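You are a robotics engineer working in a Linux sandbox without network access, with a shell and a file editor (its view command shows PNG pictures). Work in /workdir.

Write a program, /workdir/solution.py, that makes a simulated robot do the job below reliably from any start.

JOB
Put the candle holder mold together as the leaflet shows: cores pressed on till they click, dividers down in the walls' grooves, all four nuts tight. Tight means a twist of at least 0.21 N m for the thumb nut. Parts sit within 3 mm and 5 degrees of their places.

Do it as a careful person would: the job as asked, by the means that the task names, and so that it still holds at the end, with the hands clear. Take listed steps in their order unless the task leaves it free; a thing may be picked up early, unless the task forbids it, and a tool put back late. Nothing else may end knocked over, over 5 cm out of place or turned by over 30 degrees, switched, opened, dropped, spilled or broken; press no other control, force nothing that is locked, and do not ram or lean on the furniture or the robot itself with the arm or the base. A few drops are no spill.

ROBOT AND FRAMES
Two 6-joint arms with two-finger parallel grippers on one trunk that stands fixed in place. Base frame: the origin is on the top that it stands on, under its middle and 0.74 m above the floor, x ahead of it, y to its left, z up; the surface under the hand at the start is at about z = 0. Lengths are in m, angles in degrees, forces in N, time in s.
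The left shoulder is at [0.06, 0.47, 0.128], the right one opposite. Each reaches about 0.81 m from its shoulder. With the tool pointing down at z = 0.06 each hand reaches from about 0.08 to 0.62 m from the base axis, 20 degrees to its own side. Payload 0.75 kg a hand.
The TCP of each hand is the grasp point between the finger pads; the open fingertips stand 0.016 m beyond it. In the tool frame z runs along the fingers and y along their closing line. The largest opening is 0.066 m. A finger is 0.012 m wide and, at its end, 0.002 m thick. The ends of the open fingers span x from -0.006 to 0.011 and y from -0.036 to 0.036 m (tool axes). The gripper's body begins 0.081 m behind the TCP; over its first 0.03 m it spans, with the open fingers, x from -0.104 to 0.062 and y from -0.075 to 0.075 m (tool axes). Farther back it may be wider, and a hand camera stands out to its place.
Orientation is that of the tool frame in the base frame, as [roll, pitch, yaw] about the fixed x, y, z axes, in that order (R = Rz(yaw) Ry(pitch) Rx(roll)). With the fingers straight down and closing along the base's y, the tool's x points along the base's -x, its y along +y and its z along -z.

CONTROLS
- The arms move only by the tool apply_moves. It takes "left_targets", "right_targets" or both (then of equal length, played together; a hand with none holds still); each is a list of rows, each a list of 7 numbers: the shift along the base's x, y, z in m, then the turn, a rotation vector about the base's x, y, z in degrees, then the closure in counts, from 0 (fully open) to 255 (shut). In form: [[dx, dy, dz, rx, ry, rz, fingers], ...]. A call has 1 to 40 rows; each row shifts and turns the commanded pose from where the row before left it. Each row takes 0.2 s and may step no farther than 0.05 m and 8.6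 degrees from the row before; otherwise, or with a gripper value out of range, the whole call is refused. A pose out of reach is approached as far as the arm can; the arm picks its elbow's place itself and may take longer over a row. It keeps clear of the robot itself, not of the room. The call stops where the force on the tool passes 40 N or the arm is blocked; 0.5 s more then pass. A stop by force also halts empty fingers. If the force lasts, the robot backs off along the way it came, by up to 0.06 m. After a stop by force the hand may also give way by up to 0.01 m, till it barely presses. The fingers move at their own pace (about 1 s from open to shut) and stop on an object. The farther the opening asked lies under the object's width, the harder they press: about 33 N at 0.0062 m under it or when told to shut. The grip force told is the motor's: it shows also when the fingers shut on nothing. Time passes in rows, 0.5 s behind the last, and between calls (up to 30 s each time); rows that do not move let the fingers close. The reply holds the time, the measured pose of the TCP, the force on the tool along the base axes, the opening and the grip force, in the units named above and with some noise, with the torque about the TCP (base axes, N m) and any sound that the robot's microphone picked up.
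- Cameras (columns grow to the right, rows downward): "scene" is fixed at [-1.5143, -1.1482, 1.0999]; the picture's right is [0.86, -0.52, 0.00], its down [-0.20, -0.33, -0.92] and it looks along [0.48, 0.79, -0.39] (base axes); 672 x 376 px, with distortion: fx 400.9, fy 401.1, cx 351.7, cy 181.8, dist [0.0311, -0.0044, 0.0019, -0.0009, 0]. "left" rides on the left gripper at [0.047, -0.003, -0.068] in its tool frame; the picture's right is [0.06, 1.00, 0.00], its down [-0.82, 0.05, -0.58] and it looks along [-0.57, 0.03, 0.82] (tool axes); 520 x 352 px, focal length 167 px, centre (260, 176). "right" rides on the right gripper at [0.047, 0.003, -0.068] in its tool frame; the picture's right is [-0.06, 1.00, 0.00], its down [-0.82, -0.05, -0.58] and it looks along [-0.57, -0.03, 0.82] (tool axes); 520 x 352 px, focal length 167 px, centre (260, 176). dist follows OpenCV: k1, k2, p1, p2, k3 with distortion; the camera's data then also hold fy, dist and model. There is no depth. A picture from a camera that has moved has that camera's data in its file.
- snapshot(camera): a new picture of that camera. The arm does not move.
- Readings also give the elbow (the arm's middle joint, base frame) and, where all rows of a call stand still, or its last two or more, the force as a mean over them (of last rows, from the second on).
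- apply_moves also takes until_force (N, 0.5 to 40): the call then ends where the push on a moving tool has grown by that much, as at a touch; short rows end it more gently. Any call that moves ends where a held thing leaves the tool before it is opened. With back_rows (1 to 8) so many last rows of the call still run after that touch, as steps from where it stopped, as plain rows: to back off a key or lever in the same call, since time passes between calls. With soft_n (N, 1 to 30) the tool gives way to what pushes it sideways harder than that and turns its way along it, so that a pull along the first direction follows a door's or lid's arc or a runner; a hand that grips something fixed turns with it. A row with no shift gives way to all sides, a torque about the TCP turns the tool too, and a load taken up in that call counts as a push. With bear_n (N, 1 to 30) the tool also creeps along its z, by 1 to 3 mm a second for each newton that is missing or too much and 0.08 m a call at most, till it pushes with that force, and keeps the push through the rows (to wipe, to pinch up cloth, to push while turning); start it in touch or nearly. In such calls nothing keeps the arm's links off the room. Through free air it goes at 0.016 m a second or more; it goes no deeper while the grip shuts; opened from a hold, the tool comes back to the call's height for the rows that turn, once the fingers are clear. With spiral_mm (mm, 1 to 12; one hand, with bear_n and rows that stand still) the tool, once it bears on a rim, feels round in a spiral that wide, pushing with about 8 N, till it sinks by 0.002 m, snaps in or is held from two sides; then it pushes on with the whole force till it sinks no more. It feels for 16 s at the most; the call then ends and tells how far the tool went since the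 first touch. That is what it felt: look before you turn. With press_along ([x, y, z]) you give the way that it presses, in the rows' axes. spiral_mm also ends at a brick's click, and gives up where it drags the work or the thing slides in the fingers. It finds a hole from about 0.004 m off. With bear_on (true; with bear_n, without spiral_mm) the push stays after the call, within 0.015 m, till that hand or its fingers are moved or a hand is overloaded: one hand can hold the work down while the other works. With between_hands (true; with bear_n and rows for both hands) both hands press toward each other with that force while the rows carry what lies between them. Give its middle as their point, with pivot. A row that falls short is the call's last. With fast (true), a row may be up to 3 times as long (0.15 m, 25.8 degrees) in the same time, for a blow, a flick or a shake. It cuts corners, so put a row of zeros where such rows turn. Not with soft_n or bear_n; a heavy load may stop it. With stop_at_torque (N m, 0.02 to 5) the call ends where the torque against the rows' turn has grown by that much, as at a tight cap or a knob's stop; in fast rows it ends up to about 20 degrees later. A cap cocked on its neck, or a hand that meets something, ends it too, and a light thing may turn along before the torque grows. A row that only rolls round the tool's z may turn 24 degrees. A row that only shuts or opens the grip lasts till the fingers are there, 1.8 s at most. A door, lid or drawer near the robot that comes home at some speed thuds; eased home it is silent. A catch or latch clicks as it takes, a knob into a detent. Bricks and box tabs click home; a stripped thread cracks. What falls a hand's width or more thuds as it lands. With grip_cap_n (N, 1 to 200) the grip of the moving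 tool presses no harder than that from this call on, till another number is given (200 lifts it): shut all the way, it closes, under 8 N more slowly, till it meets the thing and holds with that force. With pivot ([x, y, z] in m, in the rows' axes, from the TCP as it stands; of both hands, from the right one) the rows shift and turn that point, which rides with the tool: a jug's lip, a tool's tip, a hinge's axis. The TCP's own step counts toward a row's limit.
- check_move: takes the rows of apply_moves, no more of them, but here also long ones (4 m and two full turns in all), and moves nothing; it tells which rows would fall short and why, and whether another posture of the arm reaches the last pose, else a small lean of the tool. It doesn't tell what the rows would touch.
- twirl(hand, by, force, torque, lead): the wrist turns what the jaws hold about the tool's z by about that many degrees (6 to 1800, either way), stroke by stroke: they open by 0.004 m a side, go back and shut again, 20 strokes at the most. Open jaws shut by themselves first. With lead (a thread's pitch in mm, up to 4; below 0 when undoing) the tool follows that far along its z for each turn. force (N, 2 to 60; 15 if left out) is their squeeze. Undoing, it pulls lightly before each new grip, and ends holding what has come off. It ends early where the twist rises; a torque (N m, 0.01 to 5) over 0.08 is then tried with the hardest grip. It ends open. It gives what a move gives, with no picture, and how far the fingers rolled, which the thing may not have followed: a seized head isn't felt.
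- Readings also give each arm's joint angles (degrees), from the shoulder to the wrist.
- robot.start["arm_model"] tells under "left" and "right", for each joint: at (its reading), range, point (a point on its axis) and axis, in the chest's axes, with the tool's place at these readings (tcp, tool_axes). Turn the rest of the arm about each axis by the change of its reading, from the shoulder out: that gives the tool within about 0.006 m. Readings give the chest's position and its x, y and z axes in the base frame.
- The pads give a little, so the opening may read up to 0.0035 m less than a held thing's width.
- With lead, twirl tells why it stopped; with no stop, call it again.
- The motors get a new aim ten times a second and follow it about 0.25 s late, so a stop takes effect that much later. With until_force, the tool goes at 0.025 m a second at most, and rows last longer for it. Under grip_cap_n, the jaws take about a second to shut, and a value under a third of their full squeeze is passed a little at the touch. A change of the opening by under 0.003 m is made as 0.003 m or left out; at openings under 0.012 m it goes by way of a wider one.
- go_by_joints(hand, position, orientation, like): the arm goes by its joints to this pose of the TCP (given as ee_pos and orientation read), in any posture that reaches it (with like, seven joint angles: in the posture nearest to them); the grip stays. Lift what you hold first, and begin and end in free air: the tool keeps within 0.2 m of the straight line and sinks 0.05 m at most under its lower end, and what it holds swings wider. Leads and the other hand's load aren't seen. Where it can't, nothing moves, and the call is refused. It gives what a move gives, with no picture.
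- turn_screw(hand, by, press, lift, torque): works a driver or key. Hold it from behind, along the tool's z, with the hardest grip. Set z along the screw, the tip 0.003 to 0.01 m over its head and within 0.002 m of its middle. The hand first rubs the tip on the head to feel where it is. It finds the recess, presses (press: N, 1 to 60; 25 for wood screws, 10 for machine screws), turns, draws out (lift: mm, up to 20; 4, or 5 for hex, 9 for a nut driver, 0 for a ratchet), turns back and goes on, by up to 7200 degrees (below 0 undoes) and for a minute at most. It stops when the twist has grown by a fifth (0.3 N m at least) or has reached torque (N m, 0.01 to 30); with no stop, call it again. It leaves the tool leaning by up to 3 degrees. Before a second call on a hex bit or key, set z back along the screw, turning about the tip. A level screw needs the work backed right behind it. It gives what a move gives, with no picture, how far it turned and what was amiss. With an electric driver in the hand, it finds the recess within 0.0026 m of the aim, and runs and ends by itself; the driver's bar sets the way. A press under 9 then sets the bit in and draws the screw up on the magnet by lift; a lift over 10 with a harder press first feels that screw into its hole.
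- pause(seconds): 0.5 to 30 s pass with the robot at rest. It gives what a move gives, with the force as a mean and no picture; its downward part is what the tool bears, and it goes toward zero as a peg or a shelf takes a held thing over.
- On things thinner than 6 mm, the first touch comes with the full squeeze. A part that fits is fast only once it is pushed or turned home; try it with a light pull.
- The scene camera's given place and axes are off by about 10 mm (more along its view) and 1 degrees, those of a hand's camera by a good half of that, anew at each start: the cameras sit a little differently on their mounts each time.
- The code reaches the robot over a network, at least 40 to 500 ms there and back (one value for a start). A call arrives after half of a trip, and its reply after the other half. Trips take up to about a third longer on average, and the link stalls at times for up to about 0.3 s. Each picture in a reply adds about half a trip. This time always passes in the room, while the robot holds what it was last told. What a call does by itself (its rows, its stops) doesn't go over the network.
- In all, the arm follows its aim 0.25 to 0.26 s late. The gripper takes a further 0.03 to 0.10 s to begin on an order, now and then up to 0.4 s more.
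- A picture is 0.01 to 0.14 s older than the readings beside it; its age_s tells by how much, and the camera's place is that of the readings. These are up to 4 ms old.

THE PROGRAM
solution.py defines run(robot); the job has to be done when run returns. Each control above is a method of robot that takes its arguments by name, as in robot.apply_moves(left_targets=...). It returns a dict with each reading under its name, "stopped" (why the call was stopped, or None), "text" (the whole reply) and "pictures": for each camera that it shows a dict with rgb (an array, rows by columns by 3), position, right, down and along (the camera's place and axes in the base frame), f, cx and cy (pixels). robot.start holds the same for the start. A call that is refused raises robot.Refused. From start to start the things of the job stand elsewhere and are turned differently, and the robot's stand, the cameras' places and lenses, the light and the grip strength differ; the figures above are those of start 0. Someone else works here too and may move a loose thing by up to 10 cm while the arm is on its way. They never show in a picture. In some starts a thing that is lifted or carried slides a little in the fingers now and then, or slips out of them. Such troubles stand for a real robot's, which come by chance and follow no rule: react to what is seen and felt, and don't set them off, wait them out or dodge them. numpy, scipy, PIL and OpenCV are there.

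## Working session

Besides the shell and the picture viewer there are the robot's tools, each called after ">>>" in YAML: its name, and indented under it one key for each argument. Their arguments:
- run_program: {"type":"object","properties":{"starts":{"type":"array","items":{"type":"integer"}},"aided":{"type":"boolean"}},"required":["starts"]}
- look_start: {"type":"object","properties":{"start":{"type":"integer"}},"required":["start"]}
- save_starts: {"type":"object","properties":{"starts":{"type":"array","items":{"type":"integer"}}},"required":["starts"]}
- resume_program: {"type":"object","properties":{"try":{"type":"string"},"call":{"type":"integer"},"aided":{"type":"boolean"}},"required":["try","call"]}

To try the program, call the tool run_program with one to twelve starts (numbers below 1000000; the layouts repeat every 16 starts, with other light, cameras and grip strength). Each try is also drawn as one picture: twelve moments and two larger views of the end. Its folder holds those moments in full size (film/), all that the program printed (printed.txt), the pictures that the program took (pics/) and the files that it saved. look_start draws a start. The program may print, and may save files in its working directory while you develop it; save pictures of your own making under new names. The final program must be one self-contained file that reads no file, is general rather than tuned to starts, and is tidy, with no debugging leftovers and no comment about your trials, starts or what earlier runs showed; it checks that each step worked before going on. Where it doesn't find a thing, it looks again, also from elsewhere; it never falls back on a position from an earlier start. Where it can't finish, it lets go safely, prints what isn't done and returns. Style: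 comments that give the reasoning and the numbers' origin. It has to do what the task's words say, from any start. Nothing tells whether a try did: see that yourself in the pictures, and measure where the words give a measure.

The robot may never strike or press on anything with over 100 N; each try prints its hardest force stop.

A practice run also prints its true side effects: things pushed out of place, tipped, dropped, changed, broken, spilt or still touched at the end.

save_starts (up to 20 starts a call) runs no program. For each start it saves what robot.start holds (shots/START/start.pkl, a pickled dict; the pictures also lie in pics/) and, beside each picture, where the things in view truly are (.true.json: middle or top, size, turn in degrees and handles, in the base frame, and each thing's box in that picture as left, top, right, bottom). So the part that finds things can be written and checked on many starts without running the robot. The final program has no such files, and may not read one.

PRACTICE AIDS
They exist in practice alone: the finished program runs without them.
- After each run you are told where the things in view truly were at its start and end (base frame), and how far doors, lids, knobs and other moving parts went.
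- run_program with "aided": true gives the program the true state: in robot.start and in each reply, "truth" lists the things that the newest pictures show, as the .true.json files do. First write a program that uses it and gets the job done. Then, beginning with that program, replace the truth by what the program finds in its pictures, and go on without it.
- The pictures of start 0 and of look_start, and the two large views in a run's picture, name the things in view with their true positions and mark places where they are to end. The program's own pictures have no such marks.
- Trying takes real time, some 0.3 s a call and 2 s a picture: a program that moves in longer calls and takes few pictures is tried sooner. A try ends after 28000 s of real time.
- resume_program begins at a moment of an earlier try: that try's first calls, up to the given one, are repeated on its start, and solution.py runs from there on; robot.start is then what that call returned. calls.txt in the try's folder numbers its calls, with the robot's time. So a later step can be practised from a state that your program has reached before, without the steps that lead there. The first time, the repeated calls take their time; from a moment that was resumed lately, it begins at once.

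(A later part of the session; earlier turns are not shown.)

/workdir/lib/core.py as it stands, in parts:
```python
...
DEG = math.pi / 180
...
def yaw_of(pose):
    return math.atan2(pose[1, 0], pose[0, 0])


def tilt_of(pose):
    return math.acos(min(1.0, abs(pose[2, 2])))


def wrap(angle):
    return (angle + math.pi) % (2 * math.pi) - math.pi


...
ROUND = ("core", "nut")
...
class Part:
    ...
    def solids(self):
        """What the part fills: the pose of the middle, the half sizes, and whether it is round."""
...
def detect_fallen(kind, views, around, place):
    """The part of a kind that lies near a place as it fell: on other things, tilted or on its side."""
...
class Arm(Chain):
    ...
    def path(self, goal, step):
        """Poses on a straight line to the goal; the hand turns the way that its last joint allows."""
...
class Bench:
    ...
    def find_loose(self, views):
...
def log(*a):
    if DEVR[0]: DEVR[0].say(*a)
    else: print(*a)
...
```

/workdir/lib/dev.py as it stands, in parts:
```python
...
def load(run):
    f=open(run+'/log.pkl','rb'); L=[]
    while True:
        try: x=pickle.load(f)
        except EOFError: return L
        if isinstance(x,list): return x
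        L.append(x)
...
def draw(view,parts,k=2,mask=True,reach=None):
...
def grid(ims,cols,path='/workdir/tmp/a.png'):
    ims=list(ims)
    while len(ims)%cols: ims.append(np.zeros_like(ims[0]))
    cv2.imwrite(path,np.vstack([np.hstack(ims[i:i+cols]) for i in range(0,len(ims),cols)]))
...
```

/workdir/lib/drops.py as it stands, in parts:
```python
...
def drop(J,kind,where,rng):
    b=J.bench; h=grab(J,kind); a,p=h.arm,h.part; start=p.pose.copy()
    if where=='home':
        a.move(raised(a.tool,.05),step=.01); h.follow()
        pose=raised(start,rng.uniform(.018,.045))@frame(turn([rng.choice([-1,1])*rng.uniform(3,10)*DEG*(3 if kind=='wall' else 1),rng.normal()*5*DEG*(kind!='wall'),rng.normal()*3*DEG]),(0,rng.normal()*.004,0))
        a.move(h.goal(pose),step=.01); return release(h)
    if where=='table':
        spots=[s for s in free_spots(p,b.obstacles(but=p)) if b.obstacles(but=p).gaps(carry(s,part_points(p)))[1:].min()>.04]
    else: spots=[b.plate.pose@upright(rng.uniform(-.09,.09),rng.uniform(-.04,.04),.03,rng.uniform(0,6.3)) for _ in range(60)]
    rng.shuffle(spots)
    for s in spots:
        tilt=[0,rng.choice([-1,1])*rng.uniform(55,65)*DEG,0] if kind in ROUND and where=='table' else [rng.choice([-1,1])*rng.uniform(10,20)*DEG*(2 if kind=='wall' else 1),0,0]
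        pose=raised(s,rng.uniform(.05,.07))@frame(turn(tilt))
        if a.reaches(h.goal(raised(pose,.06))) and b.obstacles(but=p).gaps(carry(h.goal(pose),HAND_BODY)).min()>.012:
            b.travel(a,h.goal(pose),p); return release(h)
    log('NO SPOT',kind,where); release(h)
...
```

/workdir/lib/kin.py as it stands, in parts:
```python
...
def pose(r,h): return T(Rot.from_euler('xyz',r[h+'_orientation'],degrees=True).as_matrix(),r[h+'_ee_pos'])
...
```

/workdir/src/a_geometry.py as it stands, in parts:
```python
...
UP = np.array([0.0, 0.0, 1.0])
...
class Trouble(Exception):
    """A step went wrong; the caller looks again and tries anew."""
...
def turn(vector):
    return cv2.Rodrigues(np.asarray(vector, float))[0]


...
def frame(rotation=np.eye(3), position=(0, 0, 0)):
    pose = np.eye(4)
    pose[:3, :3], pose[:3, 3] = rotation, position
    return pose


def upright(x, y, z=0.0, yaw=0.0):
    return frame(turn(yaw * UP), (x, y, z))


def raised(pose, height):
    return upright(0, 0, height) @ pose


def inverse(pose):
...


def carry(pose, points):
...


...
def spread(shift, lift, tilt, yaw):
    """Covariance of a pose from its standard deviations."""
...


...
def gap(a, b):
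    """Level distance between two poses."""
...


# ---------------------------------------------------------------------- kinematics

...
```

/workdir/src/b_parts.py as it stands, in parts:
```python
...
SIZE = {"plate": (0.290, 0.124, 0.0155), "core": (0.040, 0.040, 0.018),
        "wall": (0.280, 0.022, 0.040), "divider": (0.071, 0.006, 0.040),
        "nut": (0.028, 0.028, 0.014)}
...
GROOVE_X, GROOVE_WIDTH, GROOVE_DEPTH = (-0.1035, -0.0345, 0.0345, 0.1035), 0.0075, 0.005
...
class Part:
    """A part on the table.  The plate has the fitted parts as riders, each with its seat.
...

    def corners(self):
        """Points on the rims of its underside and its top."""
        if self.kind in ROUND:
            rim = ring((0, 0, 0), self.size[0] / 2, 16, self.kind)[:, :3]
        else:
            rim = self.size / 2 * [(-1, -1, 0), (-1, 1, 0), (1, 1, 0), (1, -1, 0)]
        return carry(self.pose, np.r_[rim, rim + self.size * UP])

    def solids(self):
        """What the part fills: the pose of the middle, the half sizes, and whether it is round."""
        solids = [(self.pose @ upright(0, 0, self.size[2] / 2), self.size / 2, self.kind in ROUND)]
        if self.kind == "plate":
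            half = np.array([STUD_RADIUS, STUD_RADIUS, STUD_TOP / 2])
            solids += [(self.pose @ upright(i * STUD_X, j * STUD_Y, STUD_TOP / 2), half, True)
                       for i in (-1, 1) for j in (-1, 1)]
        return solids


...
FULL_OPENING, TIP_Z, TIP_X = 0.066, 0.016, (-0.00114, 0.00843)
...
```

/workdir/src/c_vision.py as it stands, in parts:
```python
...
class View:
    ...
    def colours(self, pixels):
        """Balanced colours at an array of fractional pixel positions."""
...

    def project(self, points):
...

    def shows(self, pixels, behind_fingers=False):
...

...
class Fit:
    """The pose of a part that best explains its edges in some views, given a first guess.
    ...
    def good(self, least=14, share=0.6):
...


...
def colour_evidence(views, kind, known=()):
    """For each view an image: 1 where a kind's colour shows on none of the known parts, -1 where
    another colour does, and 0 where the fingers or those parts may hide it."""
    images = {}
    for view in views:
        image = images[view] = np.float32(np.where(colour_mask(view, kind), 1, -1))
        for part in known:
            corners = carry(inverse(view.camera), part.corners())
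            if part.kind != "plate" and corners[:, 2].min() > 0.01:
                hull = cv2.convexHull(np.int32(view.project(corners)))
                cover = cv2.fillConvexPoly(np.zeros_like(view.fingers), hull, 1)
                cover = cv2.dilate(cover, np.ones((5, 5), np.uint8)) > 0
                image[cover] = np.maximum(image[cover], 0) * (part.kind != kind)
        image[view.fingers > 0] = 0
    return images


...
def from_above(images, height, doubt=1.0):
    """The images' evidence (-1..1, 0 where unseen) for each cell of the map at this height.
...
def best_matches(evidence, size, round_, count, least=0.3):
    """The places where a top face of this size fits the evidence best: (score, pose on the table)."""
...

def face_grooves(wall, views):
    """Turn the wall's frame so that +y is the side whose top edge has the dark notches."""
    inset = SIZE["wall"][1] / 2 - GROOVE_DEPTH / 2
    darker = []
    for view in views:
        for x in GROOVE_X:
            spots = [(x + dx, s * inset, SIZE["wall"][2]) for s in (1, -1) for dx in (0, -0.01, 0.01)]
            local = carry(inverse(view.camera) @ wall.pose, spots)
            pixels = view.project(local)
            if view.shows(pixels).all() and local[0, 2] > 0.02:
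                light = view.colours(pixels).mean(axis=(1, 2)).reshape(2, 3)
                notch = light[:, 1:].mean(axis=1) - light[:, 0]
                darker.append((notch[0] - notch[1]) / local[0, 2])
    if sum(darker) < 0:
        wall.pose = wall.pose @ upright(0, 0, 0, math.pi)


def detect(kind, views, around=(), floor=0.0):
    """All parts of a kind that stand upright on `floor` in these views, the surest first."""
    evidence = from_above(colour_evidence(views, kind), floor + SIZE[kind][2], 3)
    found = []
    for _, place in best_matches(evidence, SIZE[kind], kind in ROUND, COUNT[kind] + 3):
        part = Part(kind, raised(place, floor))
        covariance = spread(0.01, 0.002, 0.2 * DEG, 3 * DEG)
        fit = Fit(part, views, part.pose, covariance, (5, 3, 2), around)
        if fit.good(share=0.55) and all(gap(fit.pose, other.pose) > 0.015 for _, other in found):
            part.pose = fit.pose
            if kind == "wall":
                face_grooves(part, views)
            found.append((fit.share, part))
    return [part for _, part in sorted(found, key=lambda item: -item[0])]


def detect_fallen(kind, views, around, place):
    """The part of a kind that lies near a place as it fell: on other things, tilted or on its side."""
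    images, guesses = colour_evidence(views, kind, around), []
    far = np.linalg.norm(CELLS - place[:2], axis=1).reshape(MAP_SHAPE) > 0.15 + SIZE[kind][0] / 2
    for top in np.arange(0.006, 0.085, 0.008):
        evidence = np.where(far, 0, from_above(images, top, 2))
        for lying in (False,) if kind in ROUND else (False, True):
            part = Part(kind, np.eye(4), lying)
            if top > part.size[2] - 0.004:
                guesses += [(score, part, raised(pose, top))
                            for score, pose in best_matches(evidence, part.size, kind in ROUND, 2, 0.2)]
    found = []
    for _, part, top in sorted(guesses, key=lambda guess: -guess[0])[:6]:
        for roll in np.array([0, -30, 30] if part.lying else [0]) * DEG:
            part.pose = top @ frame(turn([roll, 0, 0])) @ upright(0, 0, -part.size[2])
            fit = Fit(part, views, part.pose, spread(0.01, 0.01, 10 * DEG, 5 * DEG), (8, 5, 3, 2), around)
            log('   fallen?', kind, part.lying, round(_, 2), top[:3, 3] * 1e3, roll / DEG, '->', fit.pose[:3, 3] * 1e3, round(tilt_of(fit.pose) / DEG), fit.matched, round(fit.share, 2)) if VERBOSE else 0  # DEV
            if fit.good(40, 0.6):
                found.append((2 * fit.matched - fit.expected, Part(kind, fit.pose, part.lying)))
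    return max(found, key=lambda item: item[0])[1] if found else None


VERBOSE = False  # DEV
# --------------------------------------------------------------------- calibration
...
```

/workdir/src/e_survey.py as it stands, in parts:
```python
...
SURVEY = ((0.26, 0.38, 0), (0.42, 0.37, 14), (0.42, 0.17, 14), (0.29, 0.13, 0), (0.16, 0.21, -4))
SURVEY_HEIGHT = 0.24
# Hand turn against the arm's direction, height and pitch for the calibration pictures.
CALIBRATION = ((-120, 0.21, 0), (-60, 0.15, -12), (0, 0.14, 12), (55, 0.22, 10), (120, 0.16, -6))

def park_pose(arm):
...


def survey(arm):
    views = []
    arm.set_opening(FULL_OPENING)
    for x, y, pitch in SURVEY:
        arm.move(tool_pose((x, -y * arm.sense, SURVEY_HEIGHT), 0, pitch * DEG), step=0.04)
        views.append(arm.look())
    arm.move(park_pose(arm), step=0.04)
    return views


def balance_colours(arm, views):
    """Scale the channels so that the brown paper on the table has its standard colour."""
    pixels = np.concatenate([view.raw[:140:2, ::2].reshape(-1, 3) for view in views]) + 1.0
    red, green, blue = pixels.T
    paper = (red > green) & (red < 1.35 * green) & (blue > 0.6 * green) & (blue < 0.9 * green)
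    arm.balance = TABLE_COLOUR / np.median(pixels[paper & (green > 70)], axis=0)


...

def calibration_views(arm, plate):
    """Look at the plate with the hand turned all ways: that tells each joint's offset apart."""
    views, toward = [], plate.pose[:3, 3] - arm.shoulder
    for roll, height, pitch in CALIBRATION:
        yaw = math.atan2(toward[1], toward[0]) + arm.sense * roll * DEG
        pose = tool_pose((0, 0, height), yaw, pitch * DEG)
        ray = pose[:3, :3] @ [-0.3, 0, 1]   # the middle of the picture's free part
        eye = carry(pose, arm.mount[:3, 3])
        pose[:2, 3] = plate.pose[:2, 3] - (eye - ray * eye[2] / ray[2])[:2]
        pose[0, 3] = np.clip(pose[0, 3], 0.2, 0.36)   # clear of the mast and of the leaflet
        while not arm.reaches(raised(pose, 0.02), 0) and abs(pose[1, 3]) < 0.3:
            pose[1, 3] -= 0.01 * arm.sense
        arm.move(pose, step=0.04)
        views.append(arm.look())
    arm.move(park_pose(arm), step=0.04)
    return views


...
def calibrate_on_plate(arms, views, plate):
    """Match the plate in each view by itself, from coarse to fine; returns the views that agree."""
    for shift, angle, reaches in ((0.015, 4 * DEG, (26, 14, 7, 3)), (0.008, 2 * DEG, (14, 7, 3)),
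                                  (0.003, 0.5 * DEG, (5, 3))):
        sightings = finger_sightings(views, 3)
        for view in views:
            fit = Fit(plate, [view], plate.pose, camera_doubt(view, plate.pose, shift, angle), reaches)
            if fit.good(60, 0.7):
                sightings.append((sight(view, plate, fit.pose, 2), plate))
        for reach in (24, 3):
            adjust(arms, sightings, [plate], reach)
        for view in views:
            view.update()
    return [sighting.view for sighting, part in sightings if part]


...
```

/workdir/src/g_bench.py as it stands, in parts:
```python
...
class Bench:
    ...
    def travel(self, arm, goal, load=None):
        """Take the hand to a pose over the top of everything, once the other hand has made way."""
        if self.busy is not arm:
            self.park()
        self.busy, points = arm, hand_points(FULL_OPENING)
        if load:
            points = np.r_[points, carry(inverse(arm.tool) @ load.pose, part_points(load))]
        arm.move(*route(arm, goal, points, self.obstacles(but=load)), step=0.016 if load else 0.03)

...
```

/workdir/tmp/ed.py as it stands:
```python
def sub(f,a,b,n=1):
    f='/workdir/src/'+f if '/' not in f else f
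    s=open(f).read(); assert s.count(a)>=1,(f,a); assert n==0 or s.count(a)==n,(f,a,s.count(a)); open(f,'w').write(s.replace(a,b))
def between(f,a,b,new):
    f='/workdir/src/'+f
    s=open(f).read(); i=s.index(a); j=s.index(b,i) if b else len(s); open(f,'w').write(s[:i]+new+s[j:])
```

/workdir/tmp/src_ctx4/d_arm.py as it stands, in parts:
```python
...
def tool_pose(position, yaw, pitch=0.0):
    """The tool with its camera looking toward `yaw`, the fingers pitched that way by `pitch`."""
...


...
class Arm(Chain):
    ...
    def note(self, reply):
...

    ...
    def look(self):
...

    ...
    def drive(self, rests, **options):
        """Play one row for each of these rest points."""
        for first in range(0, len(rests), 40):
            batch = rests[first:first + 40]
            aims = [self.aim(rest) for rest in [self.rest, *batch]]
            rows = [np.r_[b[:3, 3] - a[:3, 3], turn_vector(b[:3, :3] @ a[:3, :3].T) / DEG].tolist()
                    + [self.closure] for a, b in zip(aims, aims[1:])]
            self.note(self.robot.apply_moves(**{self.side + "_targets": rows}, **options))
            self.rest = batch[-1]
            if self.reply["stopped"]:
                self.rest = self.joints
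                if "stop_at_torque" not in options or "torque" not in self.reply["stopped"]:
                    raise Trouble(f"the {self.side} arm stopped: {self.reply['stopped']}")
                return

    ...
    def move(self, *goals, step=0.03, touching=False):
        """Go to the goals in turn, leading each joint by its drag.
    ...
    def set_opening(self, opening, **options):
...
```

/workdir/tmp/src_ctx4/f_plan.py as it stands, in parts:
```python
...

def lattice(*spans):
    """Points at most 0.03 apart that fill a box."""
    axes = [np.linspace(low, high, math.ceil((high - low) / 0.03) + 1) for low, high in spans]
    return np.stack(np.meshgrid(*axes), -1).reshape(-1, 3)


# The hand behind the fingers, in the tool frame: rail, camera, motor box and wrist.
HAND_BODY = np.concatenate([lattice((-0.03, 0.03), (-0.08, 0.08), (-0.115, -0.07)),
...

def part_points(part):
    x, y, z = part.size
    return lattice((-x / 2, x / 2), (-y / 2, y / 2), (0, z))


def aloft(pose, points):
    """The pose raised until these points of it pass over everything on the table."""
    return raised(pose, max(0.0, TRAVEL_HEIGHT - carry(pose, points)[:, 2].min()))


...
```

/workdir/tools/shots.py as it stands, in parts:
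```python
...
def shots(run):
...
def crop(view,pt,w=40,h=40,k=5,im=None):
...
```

```bash
cd /workdir && cat > tools/t_fallen.py <<'E'
import sys,time; sys.path.insert(0,'/workdir/lib'); sys.path.insert(0,'/workdir/tools')
import core; from core import *; import dev,pickle,shots,io,contextlib,os
core.VERBOSE=bool(os.environ.get('V'))
def describe(p,t):
    P=p.solids()[0][0]; tilt=tilt_of(P)/DEG
    return f"d {((P[:3,3]-t['centre'])*1e3).round(1)} tilt {90-tilt if p.lying else tilt:.0f}/{t['tilt']}"+('' if p.kind in ROUND else f" yaw {wrap(2*(yaw_of(P)-t['yaw']*DEG))/2/DEG:.0f} pitch {math.asin(P[2,0])/DEG:.0f}")
ims=[]
for s in sys.argv[1:]:
    b,V,near=pickle.load(open(f'/workdir/runs/019_start{s}/scene.pkl','rb'))
    for p in b.parts: p.lying=False
    with contextlib.redirect_stdout(io.StringIO()): b.find_loose(V)
    print(s,[(p.kind[0],*np.int32(p.pose[:3,3]*1e3).tolist()) for p in b.loose if p.kind in('wall','divider')])
    for kind,t,W in near:
      for rep in range(2):
        if kind not in os.environ.get('K','wall divider core nut'): continue
        if any(p.kind==kind and np.linalg.norm(p.solids()[0][0][:3,3]-t['centre'])<.014 for p in b.parts): continue
        t0=time.time(); p=detect_fallen(kind,V+W,b.parts,np.array(t['centre'])+[.02,.02,0])
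        print(s,kind,t['centre'],describe(p,t) if p else 'NONE',f'{time.time()-t0:.0f}s',flush=True)
        if p:
            b.loose.append(p)
            if W: ims.append(shots.crop(W[0],t['centre'],130,110,2,dev.draw(W[0],[p],2,reach=2)))
dev.grid(ims,6,f'/workdir/tmp/f{sys.argv[1]}.png')
E
export OMP_NUM_THREADS=1; (K=divider python3 tools/t_fallen.py 46 48 > tmp/o1 2>&1 & K=wall V=1 python3 tools/t_fallen.py 47 > tmp/o2 2>&1; wait); cat tmp/o1; cut -c1-150 tmp/o2 | head -50
```

```text
46 [('w', 354, 207, 0), ('w', 473, 316, 0), ('d', 308, -256, 6), ('d', 374, -256, 6)]
46 divider [0.286, -0.254, 0.024] d [152.2  27.4 -20.7] tilt 88/75 yaw 88 pitch -2 24s
46 divider [0.286, -0.254, 0.024] d [-4.2 -0.9 -0.4] tilt 73/75 yaw -0 pitch 1 24s
48 [('w', 296, 179, 0), ('d', 379, -258, 6), ('d', 312, -258, 6)]
48 divider [0.286, -0.253, 0.024] d [-146.2  -38.8  -20.2] tilt 87/75 yaw 44 pitch -0 20s
48 divider [0.286, -0.253, 0.024] d [ 0.3 -3.7  0.4] tilt 73/75 yaw -0 pitch -0 20s
47 [('w', 273, 254, 0), ('d', 304, -204, 6), ('d', 334, -204, 6)]
   fallen? wall True 0.65 [158.  72.  22.] 0.0 -> [158.09  70.85  -1.01] 0 610 0.96
   fallen? wall True 0.65 [158.  72.  22.] -29.999999999999996 -> [158.11  70.85  -1.01] 0 610 0.96
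   fallen? wall True 0.65 [158.  72.  22.] 29.999999999999996 -> [158.08  70.85  -1.03] 0 609 0.96
   fallen? wall True 0.59 [158.  78.  30.] 0.0 -> [158.09  70.85  -1.01] 0 610 0.96
   fallen? wall True 0.59 [158.  78.  30.] -29.999999999999996 -> [158.12  70.85  -1.02] 0 609 0.96
   fallen? wall True 0.59 [158.  78.  30.] 29.999999999999996 -> [158.06  70.85  -1.03] 0 609 0.96
   fallen? wall True 0.51 [158.  82.  38.] 0.0 -> [158.09  70.85  -1.01] 0 610 0.96
   fallen? wall True 0.51 [158.  82.  38.] -29.999999999999996 -> [158.11  70.85  -1.01] 0 610 0.96
   fallen? wall True 0.51 [158.  82.  38.] 29.999999999999996 -> [158.07  70.85  -1.03] 0 609 0.96
   fallen? wall True 0.44 [276. 254.  30.] 0.0 -> [269.64 238.68  11.39] 53 208 0.77
   fallen? wall True 0.44 [276. 254.  30.] -29.999999999999996 -> [278.6  271.45  10.64] 55 243 0.62
   fallen? wall True 0.44 [276. 254.  30.] 29.999999999999996 -> [269.62 238.67  11.4 ] 53 208 0.77
   fallen? wall False 0.44 [274. 254.  46.] 0.0 -> [273.64 254.28  -0.05] 0 607 0.97
   fallen? wall True 0.43 [158.  88.  46.] 0.0 -> [158.1   70.85  -1.02] 0 609 0.96
   fallen? wall True 0.43 [158.  88.  46.] -29.999999999999996 -> [158.12  70.85  -1.02] 0 610 0.96
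   fallen? wall True 0.43 [158.  88.  46.] 29.999999999999996 -> [158.07  70.85  -1.03] 0 609 0.96
47 wall [0.16, 0.07, 0.011] d [113.6 184.4   8.9] tilt 0/90 yaw 79 pitch -0 24s
   fallen? wall True 0.65 [158.  72.  22.] 0.0 -> [158.09  70.85  -1.01] 0 610 0.96
   fallen? wall True 0.65 [158.  72.  22.] -29.999999999999996 -> [158.11  70.85  -1.01] 0 610 0.96
   fallen? wall True 0.65 [158.  72.  22.] 29.999999999999996 -> [158.08  70.85  -1.03] 0 609 0.96
   fallen? wall True 0.59 [158.  78.  30.] 0.0 -> [158.09  70.85  -1.01] 0 610 0.96
   fallen? wall True 0.59 [158.  78.  30.] -29.999999999999996 -> [158.12  70.85  -1.02] 0 609 0.96
   fallen? wall True 0.59 [158.  78.  30.] 29.999999999999996 -> [158.06  70.85  -1.03] 0 609 0.96
   fallen? wall True 0.51 [158.  82.  38.] 0.0 -> [158.09  70.85  -1.01] 0 610 0.96
   fallen? wall True 0.51 [158.  82.  38.] -29.999999999999996 -> [158.11  70.85  -1.01] 0 610 0.96
   fallen? wall True 0.51 [158.  82.  38.] 29.999999999999996 -> [158.07  70.85  -1.03] 0 609 0.96
   fallen? wall True 0.44 [276. 254.  30.] 0.0 -> [269.64 238.68  11.39] 53 208 0.77
   fallen? wall True 0.44 [276. 254.  30.] -29.999999999999996 -> [278.61 271.44  10.63] 55 243 0.62
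   fallen? wall True 0.44 [276. 254.  30.] 29.999999999999996 -> [269.62 238.67  11.4 ] 53 208 0.77
   fallen? wall False 0.44 [274. 254.  46.] 0.0 -> [273.64 254.28  -0.05] 0 607 0.97
   fallen? wall True 0.43 [158.  88.  46.] 0.0 -> [158.1   70.85  -1.02] 0 609 0.96
   fallen? wall True 0.43 [158.  88.  46.] -29.999999999999996 -> [158.12  70.85  -1.02] 0 610 0.96
   fallen? wall True 0.43 [158.  88.  46.] 29.999999999999996 -> [158.07  70.85  -1.03] 0 609 0.96
47 wall [0.16, 0.07, 0.011] d [113.6 184.4   8.9] tilt 0/90 yaw 79 pitch -0 22s
```

```bash
cd /workdir && python3 - <<'E'
import sys; sys.path.insert(0,'/workdir/tmp')
from ed import *
# ---- parts
between('b_parts.py','    def corners(self):','    def solids(self):','''    def middle(self):
        return carry(self.pose, self.size * UP / 2)

    def points(self):
        x, y, z = self.size
        return lattice((-x / 2, x / 2), (-y / 2, y / 2), (0, z))

''')
between('f_plan.py','def lattice(','# The hand behind','')
between('f_plan.py','def part_points(','def aloft','')
sub('a_geometry.py','''# ---------------------------------------------------------------------- kinematics''','''def lattice(*spans):
    """Points at most 0.03 apart that fill a box."""
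    axes = [np.linspace(low, high, math.ceil((high - low) / 0.03) + 1) for low, high in spans]
    return np.stack(np.meshgrid(*axes), -1).reshape(-1, 3)


# ---------------------------------------------------------------------- kinematics''')
sub('f_plan.py','part_points(part)','part.points()',0)
sub('g_bench.py','part_points(load)','load.points()')
sub('/workdir/lib/drops.py','part_points(p)','p.points()')
# ---- vision
sub('c_vision.py','''            corners = carry(inverse(view.camera), part.corners())
            if part.kind != "plate" and corners[:, 2].min() > 0.01:
                hull = cv2.convexHull(np.int32(view.project(corners)))
''','''            points = carry(inverse(view.camera) @ part.pose, part.points())
            if part.kind != "plate" and points[:, 2].max() > 0.02:
                hull = cv2.convexHull(np.int32(view.project(points[points[:, 2] > 0.02])))
''')
between('c_vision.py','def face_grooves','def detect(','''def darkness(part, views, places):
    """How much darker a part's top is at these places than 0.01 m to either side along it (0..1)."""
    shares, weights = [0.0], [1e-9]
    for view in views:
        for x, y in places:
            spots = [(x + dx, y, part.size[2]) for dx in (0, -0.01, 0.01)]
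            local = carry(inverse(view.camera) @ part.pose, spots)
            pixels = view.project(local)
            if view.shows(pixels).all() and local[0, 2] > 0.02:
                light = view.colours(pixels).mean(axis=(1, 2)) + 1
                shares.append(1 - light[0] / light[1:].mean())
                weights.append(np.linalg.norm(local[0]) ** -2)
    return np.average(shares, weights=weights)


def face_grooves(wall, views):
    """Turn a standing wall's frame so that +y is the side whose top edge has the dark notches."""
    inset = SIZE["wall"][1] / 2 - GROOVE_DEPTH / 2
    front, back = (darkness(wall, views, [(x, s * inset) for x in GROOVE_X]) for s in (1, -1))
    if front < back:
        wall.pose = wall.pose @ upright(0, 0, 0, math.pi)


def face_top(part, views, before):
    """Turn a lying part's frame so that +y is where its top went when it toppled from `before`."""
    way = part.middle() - before.middle()
    if before.lying:
        way = before.pose[:3, 1]
    elif part.kind == "wall":
        grooves_up = darkness(part, views, [(x, 0) for x in GROOVE_X]) > 0.08
        way = before.pose[:3, 1] * (-1 if grooves_up else 1)
    if part.pose[:2, 1] @ way[:2] < 0:
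        part.pose = part.pose @ upright(0, 0, 0, math.pi)


''')
between('c_vision.py','def detect_fallen','VERBOSE = False','''def detect_fallen(before, views, around):
    """Find a lost part however it fell: on other things, tilted or on its side.  None if unseen."""
    kind, guesses = before.kind, []
    images = colour_evidence(views, kind, around)
    for top in np.arange(0.008, 0.085, 0.012):
        evidence = from_above(images, top, 2)
        for lying in (False,) if kind in ROUND else (False, True):
            part = Part(kind, np.eye(4), lying)
            if top > part.size[2] - 0.007:
                # It is likelier to lie near where it was lost than to be a far patch of its colour.
                guesses += [(score - gap(pose, before.pose), part, raised(pose, top))
                            for score, pose in best_matches(evidence, part.size, kind in ROUND, 4, 0.2)]
    best, most = None, 0
    for _, guess, top in sorted(guesses, key=lambda guess: -guess[0])[:8]:
        for roll in np.array([0, -30, 30] if guess.lying else [0]) * DEG:
            pose = top @ frame(turn([roll, 0, 0])) @ upright(0, 0, -guess.size[2])
            part = Part(kind, pose, guess.lying)
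            fit = Fit(part, views, pose, spread(0.01, 0.01, 10 * DEG, 5 * DEG), (8, 5, 3, 2), around)
            log('   fallen?', kind, part.lying, round(_, 2), top[:3, 3] * 1e3, round(roll / DEG), '->', fit.pose[:3, 3] * 1e3, round(tilt_of(fit.pose) / DEG), fit.matched, round(fit.share, 2)) if VERBOSE else 0  # DEV
            part.pose, part.floor = fit.pose, None
            if (fit.good(40, 0.65) and fit.matched * fit.share ** 2 > most
                    and all(np.linalg.norm(part.middle() - other.middle()) > 0.012
                            for other in around if other.kind == kind)):
                best, most = part, fit.matched * fit.share ** 2
    if best and best.lying:
        face_top(best, views, before)
    elif best and kind == "wall":
        face_grooves(best, views)
    return best


''')
# ---- arm
sub('d_arm.py','''            self.note(self.robot.apply_moves(**{self.side + "_targets": rows}, **options))
''','''            try:
                self.note(self.robot.apply_moves(**{self.side + "_targets": rows}, **options))
            except self.robot.Refused as refusal:
                raise Trouble(f"a move of the {self.side} arm was refused: {refusal}") from refusal
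''')
# ---- survey
between('e_survey.py','def survey(','def balance_colours','''def survey(arm, round_):
    """Pictures of the arm's half of the table; each round takes them from other angles."""
    views, yaw = [], (0, 30, -30)[round_ % 3] * arm.sense * DEG
    arm.move(park_pose(arm))
    arm.set_opening(FULL_OPENING)
    for x, y, pitch in SURVEY:
        arm.move(tool_pose((x, -y * arm.sense, SURVEY_HEIGHT), yaw, pitch * DEG), step=0.04)
        views.append(arm.look())
    arm.move(park_pose(arm), step=0.04)
    return views


''')
between('e_survey.py','def calibration_views(','        pose[0, 3] = np.clip','''def viewpoint(arm, place, roll, height, pitch):
    """The tool pose with one of the POSTURES from which the camera sees a place on the table."""
    toward = place - arm.shoulder
    pose = tool_pose((0, 0, height), math.atan2(toward[1], toward[0]) + arm.sense * roll * DEG, pitch * DEG)
    ray = pose[:3, :3] @ [-0.3, 0, 1]   # the middle of the picture's free part
    eye = carry(pose, arm.mount[:3, 3])
    pose[:2, 3] = place[:2] - (eye - ray * eye[2] / ray[2])[:2]
    return pose


def calibration_views(arm, plate):
    """Look at the plate with the hand turned all ways: that tells each joint's offset apart."""
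    views = []
    for posture in POSTURES:
        pose = viewpoint(arm, plate.pose[:3, 3], *posture)
''')
sub('e_survey.py','''# Hand turn against the arm's direction, height and pitch for the calibration pictures.
CALIBRATION =''','''# Hand turn against the arm's direction, height and pitch, for seeing one place from all sides.
POSTURES =''')
sub('e_survey.py','''returns the views that agree."""''','''then match all views at once."""''')
sub('e_survey.py','''    return [sighting.view for sighting, part in sightings if part]
''','''    if any(sum(sighting.view.arm is arm for sighting, part in sightings if part) < 3 for arm in arms):
        raise Trouble("too few pictures show the base plate clearly to calibrate on it")
''')
E
cat src/f_plan.py | sed -n 1,40p
```

```text
# ------------------------------------------------------------------------ planning

# The hand behind the fingers, in the tool frame: rail, camera, motor box and wrist.
HAND_BODY = np.concatenate([lattice((-0.03, 0.03), (-0.08, 0.08), (-0.115, -0.07)),
                            lattice((0.03, 0.065), (-0.015, 0.015), (-0.095, -0.065)),
                            lattice((-0.12, -0.04), (-0.033, 0.033), (-0.15, -0.095)),
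                            lattice((-0.04, 0.04), (-0.04, 0.04), (-0.22, -0.16))])
# The table, then the robot itself: the mast's foot, joint and column, and the arms' bases.
FIXTURES = [(upright(0.3, 0, -0.058), np.array([1, 1, 0.05]), False),
            (upright(0, 0, 0.02), np.array([0.056, 0.056, 0.025]), True),
            (upright(0, 0, 0.08), np.array([0.044, 0.044, 0.035]), True),
            (frame(turn([0, -12 * DEG, 0]), (-0.04, 0, 0.3)), np.array([0.022, 0.022, 0.2]), True),
            (upright(0.06, 0.47, 0.09), np.array([0.065, 0.065, 0.09]), True),
            (upright(0.06, -0.47, 0.09), np.array([0.065, 0.065, 0.09]), True)]
TRAVEL_HEIGHT = STUD_TOP + 0.022   # of the lowest point of the hand and its load

PAD = np.array([0.002, 0, 0.011])   # where the finger pads press, in the tool frame
# The pads' height on each part: the fingertips then clear the table, the rack and the cores.
PAD_HEIGHT = {"core": 0.009, "nut": 0.008, "wall": 0.027, "divider": 0.028}
# The room between a part and each finger while the hand comes to it, and while it leaves.
COMING, LEAVING = 0.009, 0.005
LEANS = np.array([0, -10, 10, -18, 18, -25, 25, -32, 32]) * DEG
# The turns about the vertical after which a part is the same as before.
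SPINS = {"core": np.arange(18) * 20 * DEG, "nut": np.arange(18) * 20 * DEG,
         "wall": [0.0], "divider": [0.0, math.pi]}


def hand_points(opening):
    fingers = [(x, s * y, TIP_Z - h) for h in (0, 0.008, 0.016, 0.028, 0.042, 0.06) for s in (-1, 1)
               for x in np.linspace(-0.004 - 0.33 * h, 0.010 + 0.2 * h, 3)
               for y in (opening / 2, opening / 2 + 0.003 + 0.43 * h)]
    return np.r_[fingers, HAND_BODY]


def aloft(pose, points):
    """The pose raised until these points of it pass over everything on the table."""
    return raised(pose, max(0.0, TRAVEL_HEIGHT - carry(pose, points)[:, 2].min()))
```

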